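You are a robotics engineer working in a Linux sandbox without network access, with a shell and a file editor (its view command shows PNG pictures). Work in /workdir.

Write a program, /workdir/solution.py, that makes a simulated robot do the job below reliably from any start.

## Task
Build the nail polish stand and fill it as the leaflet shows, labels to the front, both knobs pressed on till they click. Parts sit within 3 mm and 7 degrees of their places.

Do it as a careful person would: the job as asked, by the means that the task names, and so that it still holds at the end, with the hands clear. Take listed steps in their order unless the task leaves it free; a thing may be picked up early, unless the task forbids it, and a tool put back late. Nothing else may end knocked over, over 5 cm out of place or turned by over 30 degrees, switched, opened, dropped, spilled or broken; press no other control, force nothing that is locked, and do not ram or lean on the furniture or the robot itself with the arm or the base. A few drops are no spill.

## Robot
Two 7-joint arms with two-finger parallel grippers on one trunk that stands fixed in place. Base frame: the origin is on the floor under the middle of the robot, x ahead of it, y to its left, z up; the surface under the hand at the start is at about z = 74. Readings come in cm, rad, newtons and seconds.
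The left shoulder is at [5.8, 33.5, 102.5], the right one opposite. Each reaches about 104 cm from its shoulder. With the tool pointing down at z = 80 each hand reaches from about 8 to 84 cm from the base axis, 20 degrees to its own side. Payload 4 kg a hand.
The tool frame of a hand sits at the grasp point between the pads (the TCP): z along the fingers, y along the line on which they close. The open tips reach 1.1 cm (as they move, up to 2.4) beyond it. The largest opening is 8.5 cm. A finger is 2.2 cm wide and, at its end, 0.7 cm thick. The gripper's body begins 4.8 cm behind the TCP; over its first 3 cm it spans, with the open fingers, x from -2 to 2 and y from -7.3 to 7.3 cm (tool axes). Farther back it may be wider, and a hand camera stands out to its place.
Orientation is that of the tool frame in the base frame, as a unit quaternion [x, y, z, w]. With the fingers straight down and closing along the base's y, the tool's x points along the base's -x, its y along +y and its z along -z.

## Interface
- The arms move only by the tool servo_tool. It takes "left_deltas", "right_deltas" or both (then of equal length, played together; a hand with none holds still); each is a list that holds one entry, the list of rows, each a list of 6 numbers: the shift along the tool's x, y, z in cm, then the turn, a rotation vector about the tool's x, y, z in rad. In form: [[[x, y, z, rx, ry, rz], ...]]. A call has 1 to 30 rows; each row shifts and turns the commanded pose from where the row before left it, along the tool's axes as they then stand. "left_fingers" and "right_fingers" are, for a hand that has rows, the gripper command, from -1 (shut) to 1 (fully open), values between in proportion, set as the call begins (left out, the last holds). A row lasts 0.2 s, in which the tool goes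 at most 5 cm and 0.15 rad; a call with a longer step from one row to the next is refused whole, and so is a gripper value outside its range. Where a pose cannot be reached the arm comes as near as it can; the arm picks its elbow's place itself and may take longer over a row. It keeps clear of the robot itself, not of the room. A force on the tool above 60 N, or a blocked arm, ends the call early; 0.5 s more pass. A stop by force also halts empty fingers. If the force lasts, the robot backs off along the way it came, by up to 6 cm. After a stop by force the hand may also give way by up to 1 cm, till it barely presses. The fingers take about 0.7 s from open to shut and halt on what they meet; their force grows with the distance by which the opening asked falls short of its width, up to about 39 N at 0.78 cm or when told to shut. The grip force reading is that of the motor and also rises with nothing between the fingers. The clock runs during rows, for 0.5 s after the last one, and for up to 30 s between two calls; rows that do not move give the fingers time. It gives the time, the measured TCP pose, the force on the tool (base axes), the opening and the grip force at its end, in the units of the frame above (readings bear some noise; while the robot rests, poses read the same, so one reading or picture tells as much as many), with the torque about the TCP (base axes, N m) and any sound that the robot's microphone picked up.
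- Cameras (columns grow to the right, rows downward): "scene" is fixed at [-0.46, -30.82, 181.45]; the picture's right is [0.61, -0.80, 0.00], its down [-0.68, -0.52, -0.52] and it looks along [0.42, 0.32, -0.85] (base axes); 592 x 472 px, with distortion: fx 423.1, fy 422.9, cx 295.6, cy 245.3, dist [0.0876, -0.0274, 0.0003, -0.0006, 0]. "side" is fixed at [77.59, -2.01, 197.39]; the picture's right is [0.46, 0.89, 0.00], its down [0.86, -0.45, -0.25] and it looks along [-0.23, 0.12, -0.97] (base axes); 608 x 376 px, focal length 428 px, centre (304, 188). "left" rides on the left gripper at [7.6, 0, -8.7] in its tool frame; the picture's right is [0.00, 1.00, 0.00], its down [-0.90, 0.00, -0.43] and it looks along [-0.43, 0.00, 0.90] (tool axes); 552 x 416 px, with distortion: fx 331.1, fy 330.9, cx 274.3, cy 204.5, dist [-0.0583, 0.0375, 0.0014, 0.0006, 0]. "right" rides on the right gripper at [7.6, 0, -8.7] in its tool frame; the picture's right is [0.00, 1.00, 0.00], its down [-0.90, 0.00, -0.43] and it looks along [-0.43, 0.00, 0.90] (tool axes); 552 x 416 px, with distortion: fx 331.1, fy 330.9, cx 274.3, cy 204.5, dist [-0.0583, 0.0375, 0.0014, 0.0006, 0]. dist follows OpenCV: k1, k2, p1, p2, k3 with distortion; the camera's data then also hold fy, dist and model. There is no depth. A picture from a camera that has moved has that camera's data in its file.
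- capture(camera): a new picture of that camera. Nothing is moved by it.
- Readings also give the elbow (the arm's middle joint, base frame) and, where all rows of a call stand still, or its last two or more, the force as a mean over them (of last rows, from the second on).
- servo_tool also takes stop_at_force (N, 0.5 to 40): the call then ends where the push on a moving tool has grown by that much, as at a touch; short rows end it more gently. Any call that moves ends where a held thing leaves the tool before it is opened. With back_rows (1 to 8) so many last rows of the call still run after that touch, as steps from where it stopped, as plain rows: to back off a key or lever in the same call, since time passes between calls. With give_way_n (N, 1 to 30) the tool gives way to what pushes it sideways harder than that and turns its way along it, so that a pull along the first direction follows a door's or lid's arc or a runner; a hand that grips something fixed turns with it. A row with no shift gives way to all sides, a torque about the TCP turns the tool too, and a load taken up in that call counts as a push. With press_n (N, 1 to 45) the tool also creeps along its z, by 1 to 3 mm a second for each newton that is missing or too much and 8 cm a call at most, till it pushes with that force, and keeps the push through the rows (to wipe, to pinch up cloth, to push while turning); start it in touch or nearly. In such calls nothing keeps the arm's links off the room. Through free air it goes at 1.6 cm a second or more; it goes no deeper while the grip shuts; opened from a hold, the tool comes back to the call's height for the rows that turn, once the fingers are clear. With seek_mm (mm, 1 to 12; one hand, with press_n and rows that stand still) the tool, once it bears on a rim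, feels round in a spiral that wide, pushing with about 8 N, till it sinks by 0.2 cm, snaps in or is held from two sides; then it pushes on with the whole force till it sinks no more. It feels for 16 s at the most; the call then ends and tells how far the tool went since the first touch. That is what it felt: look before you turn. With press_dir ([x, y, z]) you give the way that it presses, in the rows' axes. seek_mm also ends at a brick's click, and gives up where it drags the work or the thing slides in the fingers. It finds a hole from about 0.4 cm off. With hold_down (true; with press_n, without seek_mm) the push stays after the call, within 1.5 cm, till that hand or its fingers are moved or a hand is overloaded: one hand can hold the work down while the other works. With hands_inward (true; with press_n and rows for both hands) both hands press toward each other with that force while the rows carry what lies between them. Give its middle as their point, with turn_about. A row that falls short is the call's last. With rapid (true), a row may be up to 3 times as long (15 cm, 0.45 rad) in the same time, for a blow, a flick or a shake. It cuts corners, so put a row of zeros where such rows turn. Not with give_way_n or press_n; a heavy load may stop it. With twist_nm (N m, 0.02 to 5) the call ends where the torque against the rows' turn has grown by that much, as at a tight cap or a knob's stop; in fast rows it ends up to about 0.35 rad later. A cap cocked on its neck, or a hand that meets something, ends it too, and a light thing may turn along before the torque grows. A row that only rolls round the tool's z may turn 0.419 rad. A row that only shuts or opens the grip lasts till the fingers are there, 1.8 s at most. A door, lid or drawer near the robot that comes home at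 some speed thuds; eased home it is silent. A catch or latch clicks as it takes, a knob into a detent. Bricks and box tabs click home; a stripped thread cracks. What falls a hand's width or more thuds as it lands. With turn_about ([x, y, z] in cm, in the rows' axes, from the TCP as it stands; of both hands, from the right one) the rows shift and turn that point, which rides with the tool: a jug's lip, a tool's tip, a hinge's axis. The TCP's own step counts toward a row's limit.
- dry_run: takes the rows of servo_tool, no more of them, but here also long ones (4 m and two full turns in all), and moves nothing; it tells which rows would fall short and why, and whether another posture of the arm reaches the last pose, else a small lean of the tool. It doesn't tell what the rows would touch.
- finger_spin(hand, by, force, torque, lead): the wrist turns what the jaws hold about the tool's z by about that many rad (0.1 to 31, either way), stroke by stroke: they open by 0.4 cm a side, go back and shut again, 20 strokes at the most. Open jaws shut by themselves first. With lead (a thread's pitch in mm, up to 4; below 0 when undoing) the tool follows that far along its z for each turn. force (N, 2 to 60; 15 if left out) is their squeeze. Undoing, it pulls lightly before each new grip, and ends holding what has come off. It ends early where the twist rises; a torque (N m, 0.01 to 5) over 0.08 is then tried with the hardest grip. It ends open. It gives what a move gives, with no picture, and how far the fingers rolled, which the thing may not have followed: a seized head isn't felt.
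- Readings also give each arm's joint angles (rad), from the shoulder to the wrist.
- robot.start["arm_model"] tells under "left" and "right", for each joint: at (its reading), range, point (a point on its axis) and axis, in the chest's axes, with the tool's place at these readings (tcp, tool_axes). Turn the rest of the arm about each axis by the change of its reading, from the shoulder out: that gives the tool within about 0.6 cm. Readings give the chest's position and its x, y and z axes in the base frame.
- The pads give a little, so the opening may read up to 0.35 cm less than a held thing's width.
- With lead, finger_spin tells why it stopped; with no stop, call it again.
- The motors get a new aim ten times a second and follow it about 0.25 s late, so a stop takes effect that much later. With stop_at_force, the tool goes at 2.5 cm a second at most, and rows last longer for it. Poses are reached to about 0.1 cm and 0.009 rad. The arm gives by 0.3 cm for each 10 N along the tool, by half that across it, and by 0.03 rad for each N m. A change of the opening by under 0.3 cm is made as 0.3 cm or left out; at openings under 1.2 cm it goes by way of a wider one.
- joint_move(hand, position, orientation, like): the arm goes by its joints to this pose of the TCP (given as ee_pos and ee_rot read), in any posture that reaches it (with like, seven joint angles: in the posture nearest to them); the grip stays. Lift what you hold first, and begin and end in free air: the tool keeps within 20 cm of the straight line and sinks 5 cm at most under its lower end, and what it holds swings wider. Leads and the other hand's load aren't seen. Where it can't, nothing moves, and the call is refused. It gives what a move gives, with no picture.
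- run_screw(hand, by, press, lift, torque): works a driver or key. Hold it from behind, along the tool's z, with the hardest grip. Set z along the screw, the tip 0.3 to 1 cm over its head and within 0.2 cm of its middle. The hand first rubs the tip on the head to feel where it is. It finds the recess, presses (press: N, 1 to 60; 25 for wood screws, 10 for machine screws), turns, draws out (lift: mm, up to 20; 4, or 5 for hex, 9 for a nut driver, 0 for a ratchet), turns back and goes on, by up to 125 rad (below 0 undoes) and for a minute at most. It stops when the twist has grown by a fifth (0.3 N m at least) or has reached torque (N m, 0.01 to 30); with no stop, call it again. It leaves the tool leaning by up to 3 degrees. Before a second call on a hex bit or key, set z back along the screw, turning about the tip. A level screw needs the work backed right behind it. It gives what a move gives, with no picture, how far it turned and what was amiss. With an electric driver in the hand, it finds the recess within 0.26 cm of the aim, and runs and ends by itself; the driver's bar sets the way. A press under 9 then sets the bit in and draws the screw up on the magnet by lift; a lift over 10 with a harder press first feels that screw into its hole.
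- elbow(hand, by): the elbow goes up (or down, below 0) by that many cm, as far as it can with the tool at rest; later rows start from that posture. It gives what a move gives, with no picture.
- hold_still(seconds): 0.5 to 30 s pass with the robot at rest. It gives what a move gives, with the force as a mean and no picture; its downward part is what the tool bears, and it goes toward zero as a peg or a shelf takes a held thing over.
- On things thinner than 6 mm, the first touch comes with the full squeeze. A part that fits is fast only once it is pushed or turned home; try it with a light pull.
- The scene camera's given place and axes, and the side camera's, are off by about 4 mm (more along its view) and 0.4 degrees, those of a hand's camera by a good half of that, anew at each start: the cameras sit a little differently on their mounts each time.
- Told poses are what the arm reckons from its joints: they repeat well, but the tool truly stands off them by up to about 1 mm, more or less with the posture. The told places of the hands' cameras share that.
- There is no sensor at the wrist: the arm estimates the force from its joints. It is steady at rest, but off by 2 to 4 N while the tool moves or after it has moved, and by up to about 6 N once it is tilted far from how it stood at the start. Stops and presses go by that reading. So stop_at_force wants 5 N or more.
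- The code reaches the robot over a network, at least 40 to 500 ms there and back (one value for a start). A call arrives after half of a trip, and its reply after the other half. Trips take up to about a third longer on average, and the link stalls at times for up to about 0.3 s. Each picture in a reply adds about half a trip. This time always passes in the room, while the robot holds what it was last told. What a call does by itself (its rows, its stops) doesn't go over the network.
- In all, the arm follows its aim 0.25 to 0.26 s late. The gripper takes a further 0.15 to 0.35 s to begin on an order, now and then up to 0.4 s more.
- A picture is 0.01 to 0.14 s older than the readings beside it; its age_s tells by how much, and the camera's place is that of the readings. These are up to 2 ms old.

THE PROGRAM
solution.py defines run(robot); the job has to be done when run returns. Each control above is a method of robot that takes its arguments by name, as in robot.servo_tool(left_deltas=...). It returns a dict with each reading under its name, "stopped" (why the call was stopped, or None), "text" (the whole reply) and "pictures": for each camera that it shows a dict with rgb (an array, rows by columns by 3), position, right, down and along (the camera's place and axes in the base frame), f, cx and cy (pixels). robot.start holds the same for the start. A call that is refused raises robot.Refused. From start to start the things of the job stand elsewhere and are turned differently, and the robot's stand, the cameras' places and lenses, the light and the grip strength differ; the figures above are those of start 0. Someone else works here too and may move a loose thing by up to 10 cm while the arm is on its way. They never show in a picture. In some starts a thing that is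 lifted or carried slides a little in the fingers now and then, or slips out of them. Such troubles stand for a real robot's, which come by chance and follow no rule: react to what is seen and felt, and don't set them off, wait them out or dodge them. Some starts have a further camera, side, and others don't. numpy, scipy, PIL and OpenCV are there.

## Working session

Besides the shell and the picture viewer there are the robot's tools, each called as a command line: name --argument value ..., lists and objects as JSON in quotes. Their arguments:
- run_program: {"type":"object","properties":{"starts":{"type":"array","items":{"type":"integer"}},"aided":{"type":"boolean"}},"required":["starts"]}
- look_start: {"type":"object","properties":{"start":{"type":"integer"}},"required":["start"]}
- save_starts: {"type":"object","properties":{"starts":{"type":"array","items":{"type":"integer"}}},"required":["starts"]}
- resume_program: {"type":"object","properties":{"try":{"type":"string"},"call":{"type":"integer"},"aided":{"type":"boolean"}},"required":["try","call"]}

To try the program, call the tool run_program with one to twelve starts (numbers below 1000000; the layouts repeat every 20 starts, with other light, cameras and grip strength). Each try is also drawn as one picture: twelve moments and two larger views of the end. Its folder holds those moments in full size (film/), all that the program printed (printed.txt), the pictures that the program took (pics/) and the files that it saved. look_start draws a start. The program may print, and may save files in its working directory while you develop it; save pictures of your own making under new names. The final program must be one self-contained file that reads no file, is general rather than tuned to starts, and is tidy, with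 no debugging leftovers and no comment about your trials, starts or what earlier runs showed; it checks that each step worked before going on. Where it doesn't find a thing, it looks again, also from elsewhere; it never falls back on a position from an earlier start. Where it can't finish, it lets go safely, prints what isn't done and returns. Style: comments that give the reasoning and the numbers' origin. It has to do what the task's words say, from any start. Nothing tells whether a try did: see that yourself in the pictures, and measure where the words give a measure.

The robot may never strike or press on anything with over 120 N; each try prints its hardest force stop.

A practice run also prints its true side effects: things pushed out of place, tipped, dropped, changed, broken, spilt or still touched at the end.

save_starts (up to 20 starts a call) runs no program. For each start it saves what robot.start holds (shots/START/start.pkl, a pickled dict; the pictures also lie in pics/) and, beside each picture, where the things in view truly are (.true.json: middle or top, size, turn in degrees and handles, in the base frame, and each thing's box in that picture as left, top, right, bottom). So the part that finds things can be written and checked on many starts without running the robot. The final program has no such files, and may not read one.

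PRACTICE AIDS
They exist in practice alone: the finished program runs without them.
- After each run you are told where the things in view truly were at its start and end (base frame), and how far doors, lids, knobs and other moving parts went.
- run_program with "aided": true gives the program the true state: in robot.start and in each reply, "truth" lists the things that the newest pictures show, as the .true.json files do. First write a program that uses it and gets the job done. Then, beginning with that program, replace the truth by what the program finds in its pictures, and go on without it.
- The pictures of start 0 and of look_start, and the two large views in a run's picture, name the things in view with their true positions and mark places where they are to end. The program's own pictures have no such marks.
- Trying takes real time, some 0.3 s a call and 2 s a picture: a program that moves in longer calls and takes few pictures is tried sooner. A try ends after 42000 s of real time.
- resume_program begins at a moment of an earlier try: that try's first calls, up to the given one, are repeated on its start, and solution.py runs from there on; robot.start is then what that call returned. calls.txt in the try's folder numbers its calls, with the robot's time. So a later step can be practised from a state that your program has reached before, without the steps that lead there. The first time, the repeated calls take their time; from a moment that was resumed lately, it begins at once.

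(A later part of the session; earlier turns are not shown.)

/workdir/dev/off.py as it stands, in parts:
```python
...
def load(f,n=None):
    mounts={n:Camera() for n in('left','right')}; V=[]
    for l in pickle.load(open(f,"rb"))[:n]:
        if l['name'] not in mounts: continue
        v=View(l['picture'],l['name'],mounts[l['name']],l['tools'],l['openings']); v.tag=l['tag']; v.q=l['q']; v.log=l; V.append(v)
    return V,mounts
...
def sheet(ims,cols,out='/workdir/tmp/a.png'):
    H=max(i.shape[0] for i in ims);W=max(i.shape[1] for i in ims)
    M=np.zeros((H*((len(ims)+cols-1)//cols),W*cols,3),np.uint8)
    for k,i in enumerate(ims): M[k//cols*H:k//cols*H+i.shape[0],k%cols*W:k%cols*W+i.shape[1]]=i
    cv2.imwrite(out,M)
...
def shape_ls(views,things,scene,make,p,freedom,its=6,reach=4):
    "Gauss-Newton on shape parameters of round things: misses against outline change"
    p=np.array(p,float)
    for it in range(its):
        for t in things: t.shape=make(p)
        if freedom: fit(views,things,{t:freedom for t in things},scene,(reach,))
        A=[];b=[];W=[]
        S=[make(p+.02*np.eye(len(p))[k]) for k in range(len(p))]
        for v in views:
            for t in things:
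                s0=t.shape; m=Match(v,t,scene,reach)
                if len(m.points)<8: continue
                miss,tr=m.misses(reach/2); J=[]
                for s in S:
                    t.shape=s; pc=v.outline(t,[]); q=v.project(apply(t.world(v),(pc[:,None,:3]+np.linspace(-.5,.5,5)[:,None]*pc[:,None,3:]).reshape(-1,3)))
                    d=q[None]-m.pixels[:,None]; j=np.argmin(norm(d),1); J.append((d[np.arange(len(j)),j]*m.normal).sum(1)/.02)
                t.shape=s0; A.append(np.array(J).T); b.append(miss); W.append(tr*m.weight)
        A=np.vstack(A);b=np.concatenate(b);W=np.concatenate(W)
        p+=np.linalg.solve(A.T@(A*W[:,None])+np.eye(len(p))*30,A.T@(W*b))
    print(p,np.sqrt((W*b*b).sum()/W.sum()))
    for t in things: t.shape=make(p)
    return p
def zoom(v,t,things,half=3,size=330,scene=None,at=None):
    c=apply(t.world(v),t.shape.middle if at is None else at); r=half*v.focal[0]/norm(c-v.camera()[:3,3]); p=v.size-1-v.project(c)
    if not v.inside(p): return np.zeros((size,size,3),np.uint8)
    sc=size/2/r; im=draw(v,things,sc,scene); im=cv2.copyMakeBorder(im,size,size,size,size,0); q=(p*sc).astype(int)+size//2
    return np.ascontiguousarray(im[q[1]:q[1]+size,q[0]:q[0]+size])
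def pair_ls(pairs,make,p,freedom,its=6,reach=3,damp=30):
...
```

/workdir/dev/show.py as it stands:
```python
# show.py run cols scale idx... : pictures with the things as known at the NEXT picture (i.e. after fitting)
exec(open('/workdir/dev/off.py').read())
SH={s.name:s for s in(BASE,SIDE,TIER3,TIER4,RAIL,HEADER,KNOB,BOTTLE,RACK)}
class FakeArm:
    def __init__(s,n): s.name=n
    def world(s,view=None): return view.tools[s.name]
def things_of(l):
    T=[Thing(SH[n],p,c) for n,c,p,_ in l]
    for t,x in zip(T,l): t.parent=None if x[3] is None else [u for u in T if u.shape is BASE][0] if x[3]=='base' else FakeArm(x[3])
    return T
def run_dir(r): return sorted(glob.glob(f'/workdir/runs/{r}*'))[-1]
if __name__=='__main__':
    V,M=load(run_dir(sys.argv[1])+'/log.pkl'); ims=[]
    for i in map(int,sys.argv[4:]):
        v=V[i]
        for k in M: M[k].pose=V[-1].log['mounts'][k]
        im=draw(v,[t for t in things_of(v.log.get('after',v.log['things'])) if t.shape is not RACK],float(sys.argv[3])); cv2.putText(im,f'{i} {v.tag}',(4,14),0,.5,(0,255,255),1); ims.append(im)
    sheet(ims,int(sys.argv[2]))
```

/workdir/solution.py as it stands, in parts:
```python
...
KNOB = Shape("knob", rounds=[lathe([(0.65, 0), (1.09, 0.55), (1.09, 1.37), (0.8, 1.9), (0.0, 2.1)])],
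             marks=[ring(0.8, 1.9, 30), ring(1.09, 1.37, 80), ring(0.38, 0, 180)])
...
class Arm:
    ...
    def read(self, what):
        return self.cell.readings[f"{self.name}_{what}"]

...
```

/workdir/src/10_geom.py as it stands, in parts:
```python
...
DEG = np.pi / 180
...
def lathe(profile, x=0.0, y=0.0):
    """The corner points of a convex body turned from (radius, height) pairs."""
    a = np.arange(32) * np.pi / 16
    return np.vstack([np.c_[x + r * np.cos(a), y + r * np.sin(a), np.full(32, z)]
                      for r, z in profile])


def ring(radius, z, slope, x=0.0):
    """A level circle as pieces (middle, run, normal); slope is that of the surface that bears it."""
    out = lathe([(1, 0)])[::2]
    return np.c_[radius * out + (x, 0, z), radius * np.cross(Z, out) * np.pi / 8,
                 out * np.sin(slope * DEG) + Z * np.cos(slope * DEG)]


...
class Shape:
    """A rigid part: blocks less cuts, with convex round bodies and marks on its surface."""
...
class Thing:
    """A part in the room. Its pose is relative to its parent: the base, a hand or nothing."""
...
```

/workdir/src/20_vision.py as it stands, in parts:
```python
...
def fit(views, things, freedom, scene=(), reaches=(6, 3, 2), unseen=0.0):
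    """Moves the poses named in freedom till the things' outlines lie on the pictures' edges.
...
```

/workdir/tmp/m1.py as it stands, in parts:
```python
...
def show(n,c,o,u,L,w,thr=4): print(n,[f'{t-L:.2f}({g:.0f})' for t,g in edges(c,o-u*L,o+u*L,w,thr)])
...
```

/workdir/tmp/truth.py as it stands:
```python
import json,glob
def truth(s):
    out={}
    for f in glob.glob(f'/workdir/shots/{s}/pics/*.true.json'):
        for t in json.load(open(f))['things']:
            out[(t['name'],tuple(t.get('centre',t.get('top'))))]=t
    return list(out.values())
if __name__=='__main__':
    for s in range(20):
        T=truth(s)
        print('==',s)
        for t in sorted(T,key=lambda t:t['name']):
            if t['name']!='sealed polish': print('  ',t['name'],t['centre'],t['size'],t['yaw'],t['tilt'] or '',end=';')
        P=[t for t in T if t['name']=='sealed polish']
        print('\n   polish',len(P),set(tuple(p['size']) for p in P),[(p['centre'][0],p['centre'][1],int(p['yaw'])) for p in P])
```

View /workdir/tmp/a.png

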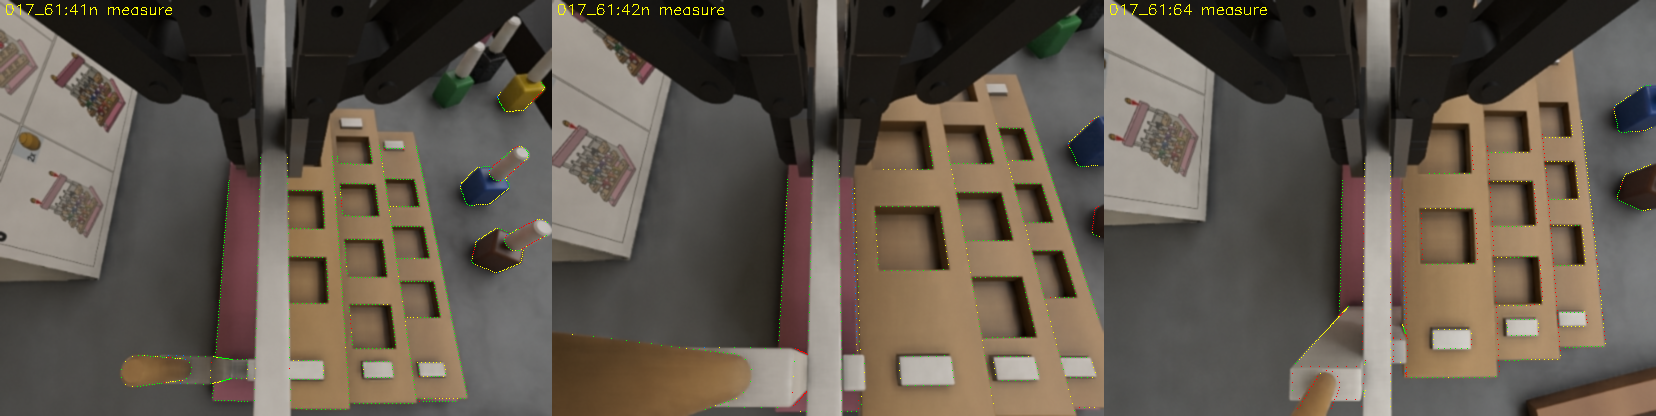

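```bash
cd /workdir && grep -h -B2 '^SLID' runs/016_start24/notes.txt runs/017_start6*/notes.txt | cut -c1-120; grep -h -A8 '^== knob' runs/016*/notes.txt runs/017*/notes.txt | grep -E '^(pre|grip|closed|  load)' | cut -c1-110; cat > tmp/k3.py <<'EOF'
exec(open('/workdir/dev/show.py').read().split("if __name__")[0])
ims=[]
for r,I in (('016_start27',[(108,109)]),('017_start68',[(51,52),(52,53),(54,55)]),('017_start75',[(15,16),(16,16)]),('017_start61',[(68,69),(70,70)])):
    V,M=load(run_dir(r)+'/log.pkl')
    for k in M: M[k].pose=V[-1].log['mounts'][k]
    for i,j in I:
        T=things_of(V[j].log['things']); t=[t for t in T if isinstance(t.parent,FakeArm) and t.shape is KNOB][0]
        ims.append(zoom(V[i],t,[t],half=2.2,size=360,scene=[]))
sheet(ims,4)
EOF
python3 tmp/k3.py; sed -n 1486,1502p solution.py
```

```text
  load 0.47 [ 0.024 -0.018  0.032  1.139 -1.294  1.070]
  loose 0.96 [ 0.318  0.003  2.459 -1.812 -0.019  0.121]
SLID
--
  load 0.83 [ 0.125 -0.078  0.157  0.173 -1.556  0.084] 1.0
  loose 0.83 0.93 [ 0.100 -0.077  0.441  0.217 -0.004  0.083]
SLID
--
  load 0.58 [-0.004 -0.062  0.134 -0.003 -4.289  0.174] 1.0
  loose 0.58 0.92 [ -0.131  -0.066   0.074  -0.066 -11.982   0.054]
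SLID
--
  load 0.64 [-0.060 -0.061 -0.001 -0.016  0.008  0.001] 1.0
  loose 0.64 0.82 [ 0.084 -0.067 -0.267  0.002  0.020 -0.002]
SLID
--
  load 0.46 [ 0.061  0.085 -0.098  0.005  2.933 -0.686] 1.0
  loose 0.46 0.8 [ 0.047  0.066  0.047  0.055  6.474 -0.195]
SLID
--
  load 0.57 [ 0.010  0.018 -0.012  0.019  0.012 -0.005] 1.0
  loose 0.57 0.65 [-0.117  0.022  0.131 -0.008  0.038  0.003]
SLID
pre right 0.94 [-0.012  0.112  0.003 -0.066 -0.014  0.996] grasp [ 0.000  0.000 -1.000] 4.0
grip 2.16 35.5 [-0.021  0.043  0.063 -0.111  0.057  0.197]
closed 0.95
  load 0.93 [ 0.031  0.035 -0.044 -0.006  0.105 -0.000]
pre left 0.91 [-0.024  0.047  0.002 -0.010  0.038  1.730] grasp [ 0.000  0.000 -1.000] 4.0
grip 2.16 35.3 [ 0.016 -0.063 -0.028  0.062 -0.126 -0.051]
closed 0.98
  load 0.93 [-0.048 -0.091 -0.020  0.006  0.076  0.001]
pre left 0.97 [-0.047  0.054  0.003  0.031 -0.056  1.200] grasp [-0.224 -0.129 -0.966] 4.0
grip 2.19 37.7 [ 0.024 -0.038 -0.098  0.029  0.100  0.030]
closed 0.84
  load 0.8 [-0.010 -0.023 -0.009 -0.004  0.049  0.001]
pre left 0.91 [-0.310  0.138  0.003  0.057 -0.047  0.514] grasp [-0.129 -0.224 -0.966] 4.0
grip 2.13 37.7 [ 0.043 -0.028 -0.021  0.372 -0.397  0.118]
closed 0.85
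  load 0.74 [ 0.046 -0.066  0.002 -0.006  0.023 -0.001]
pre left 0.98 [-0.034 -0.037  0.004  0.023 -0.054 -3.475] grasp [-0.224 -0.129 -0.966] 4.0
grip 2.2 40.5 [-0.015  0.039 -0.045 -0.077  0.048 -0.199]
closed 0.79
  load 0.87 [-0.017  0.002 -0.009 -0.031  0.058  0.007] 1.0
pre right 0.89 [-0.127  0.107  0.001  0.006 -0.006 -1.542] grasp [-0.000  0.000 -1.000] 4.0
grip 2.16 39.7 [-0.006 -0.070 -0.034 -0.135 -0.383 -0.107]
closed 0.81
  load 0.64 [-0.060 -0.061 -0.001 -0.016  0.008  0.001] 1.0
pre left 0.94 [ 0.002  0.054  0.001 -0.013  0.065  1.077] grasp [ 0.000  0.000 -1.000] 4.0
grip 2.13 33.2 [ 0.019  0.059  0.019 -0.267 -0.032 -0.123]
closed 0.98
  load 0.85 [ 0.042  0.030 -0.009 -0.022  0.045 -0.001] 1.0
pre left 0.96 [-0.045  0.050  0.004  0.046  0.052  7.477] grasp [ 0.224 -0.129 -0.966] 4.0
grip 2.16 33.7 [-0.033  0.015 -0.011 -0.155  0.243  0.045]
closed 0.91
  load 0.88 [ 0.123  0.005 -0.043 -0.017 -0.109  0.002] 1.0
pre left 0.92 [-0.004  0.019  0.001 -0.002  0.030 -1.458] grasp [ 0.000  0.000 -1.000] 4.0
grip 2.2 27.8 [ 0.021 -0.015  0.085  0.136 -0.043  0.337]
closed 0.73
  load 0.98 [-0.023  0.000 -0.067  0.030  0.043 -0.001] 1.0
pre left 0.94 [-0.031 -0.050  0.005 -0.039  0.046  0.367] grasp [ 0.000  0.000 -1.000] 4.0
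grip 2.11 38.7 [-0.017  0.032  0.109 -0.019 -0.037  0.107]
closed 0.95
  load 0.96 [-0.018  0.036 -0.034 -0.007  0.070  0.002] 1.0
    note(tag,np.round(x,2)); return x
# ---- development only: lets go of the load on the way, to practise the recovery
DROP={'at':None}
_servo=Arm.servo
def _dservo(s,rows,**o):
    if DROP['at'] is None or s.load is None or o: return _servo(s,rows,**o)
    k=DROP['at']
    if k>=len(rows): DROP['at']=k-len(rows); return _servo(s,rows)
    DROP['at']=None
    if k: _servo(s,rows[:k])
    note('FALLEN forced',s.load,s.load.middle())
    _servo(s,rows[k:k+2],**{f'{s.name}_fingers':(s.read('grip_width')+.5)/4.25-1})
    return 'the held thing left the tool'
def arm_drop(job,arm,seat,fraction):
    DROP['at']=int(fraction*(len(arm.rows(arm.route(job.hover_over(seat)@inv(arm.load.pose)),3.0)[0])-1))
def _work(s):
    rng=np.random.default_rng(int(abs(s.readings['left_ee_pos'][0])*100))Traceback (most recent call last):
  File "/workdir/tmp/k3.py", line 7, in <module>
    T=things_of(V[j].log['things']); t=[t for t in T if isinstance(t.parent,FakeArm) and t.shape is KNOB][0]
                                       ~~~~~~~~~~~~~~~~~~~~~~~~~~~~~~~~~~~~~~~~~~~~~~~~~~~~~~~~~~~~~~~~~~^^^
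IndexError: list index out of range
```

View /workdir/tmp/a.png

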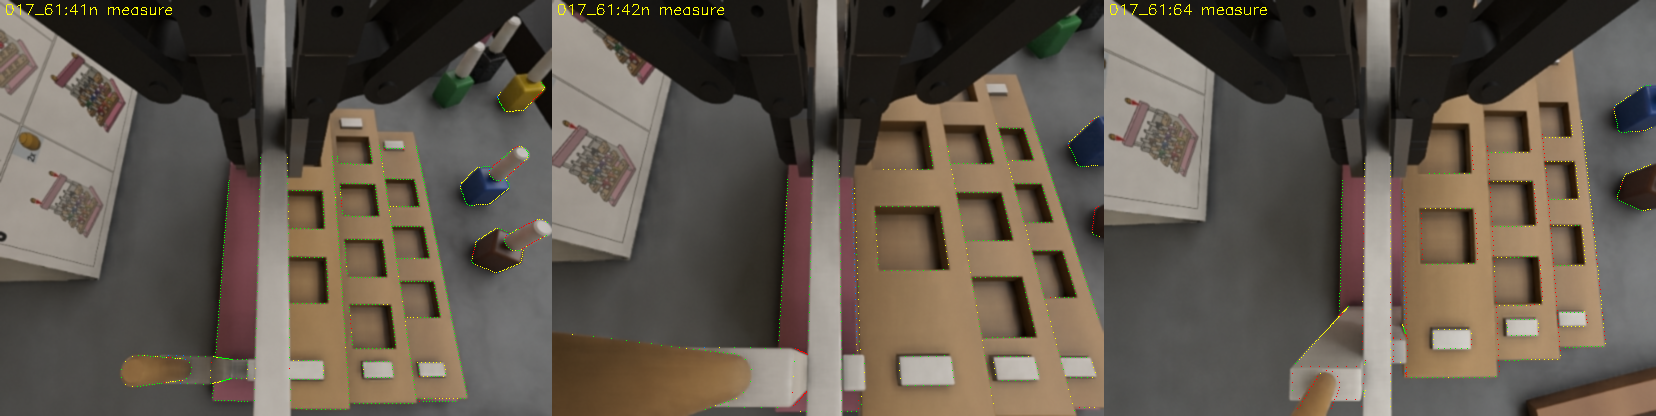

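```bash
cd /workdir && sed -i 's/^def arm_drop/Arm.servo=_dservo\ndef arm_drop/' dev/drop.py && sed -i 's/(51,52),(52,53),(54,55)/(51,52),(52,53),(54,54)/; s/(108,109)/(108,109)/; s/(68,69),(70,70)/(67,68),(68,68)/' tmp/k3.py && sed -i 's/t=\[t for t in T if isinstance(t.parent,FakeArm) and t.shape is KNOB\]\[0\]/t=min([t for t in T if t.shape is KNOB],key=lambda t:norm((t.world(V[i])-V[i].told)[:3,3]))/' tmp/k3.py && python3 tmp/k3.py
```

```text
(no output)
```

View /workdir/tmp/a.png

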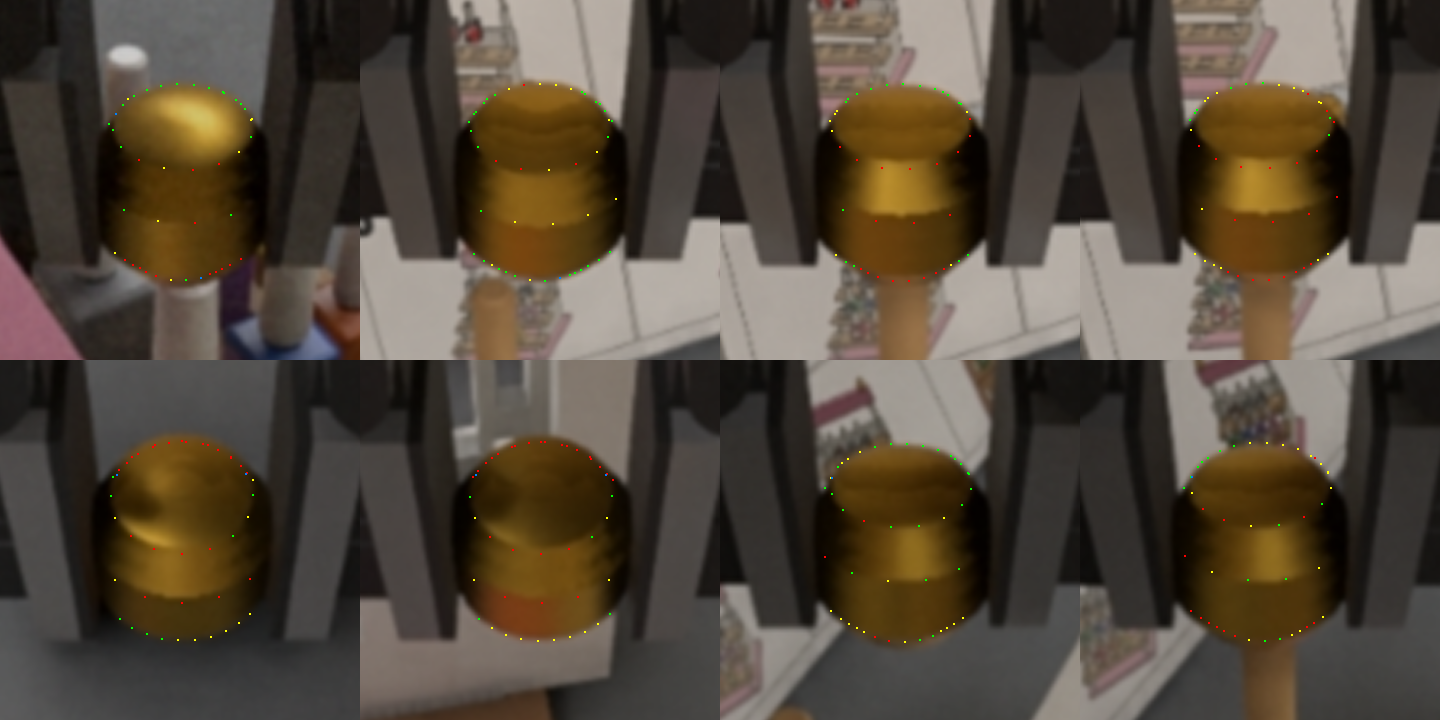

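```bash
cd /workdir && sed -i 's/pc=v.outline(t,\[\])/pc=np.hstack(v.outline(t,[])[:2])/g' dev/off.py && cat > tmp/k4.py <<'EOF'
exec(open('/workdir/dev/show.py').read().split("if __name__")[0])
pairs=[]
for r in ('016_start24','016_start27','017_start68','017_start75','017_start78','017_start61'):
    V,M=load(run_dir(r)+'/log.pkl')
    for k in M: M[k].pose=V[-1].log['mounts'][k]
    for i,v in enumerate(V[:-1]):
        if v.tag!='pick': continue
        for w in V[i:i+2]:
            T=things_of(V[i+1].log['things']); t=[t for t in T if isinstance(t.parent,FakeArm) and t.parent.name==v.name and t.shape is KNOB]
            if t and v.openings[v.name]>2.05: pairs.append((w,t[0],[]))
        if t and v.openings[v.name]>2.05: pairs.append((V[i-1],Thing(KNOB,t[0].world(v)),[]))
    del V
def make(p):
    r0,z1,R,z2,rt,z3=p
    return Shape('knob',rounds=[lathe([(r0,0),(R,z1),(R,z2),(rt,z3),(0,z3+.2)])],marks=[ring(rt,z3,30),ring(R,z2,80)])
p=pair_ls(pairs,make,[.75,.6,1.09,1.37,.8,1.9],[.2,.2,.005,1e-3,1e-3,1e-3],its=8,reach=3)
print(np.round([fit([v],[t],{t:[.1,.1,.03,.003,.003,.003]},[]) for v,t,_ in pairs],2))
print(np.round([fit([v],[t],{t:[.1,.1,.03,.03,.03,.003]},[]) for v,t,_ in pairs],2))
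print(np.round([np.arccos(t.world(v)[2,2])/DEG for v,t,_ in pairs],1))
EOF
python3 tmp/k4.py | sed 's/0 / /g'
```

```text
3 [ 0.66  0.521  1.085  1.426  0.797  1.944] 0.29304162976114434
[ 0.95  0.93  0.94  0.95  0.95  0.90  0.84  0.89  0.98  0.88  0.86  0.89  0.98  0.85  0.94  0.94  0.76  0.93  0.93  0.98  0.92  0.95  0.93  0.96  0.90  0.87  0.93  0.980
  0.92  0.940]
[ 0.95  0.93  0.97  0.98  0.95  0.90  0.88  0.88  0.98  0.88  0.89  0.90  0.98  0.85  0.94  0.97  0.95  0.96  0.93  0.98  0.91  0.95  0.93  0.96  0.87  0.90  0.93  0.980
  0.95  0.960]
[ 0.50  0.80  0.50  0.60  0.30  0.90  1.00  0.10  0.40  0.40  1.50  0.60  0.10  0.30  0.20  0.70  3.60  0.20  0.30  0.60  0.30  0.40  0.30  0.40  0.30  0.60  0.20  0.300
  0.60  1.000]
```

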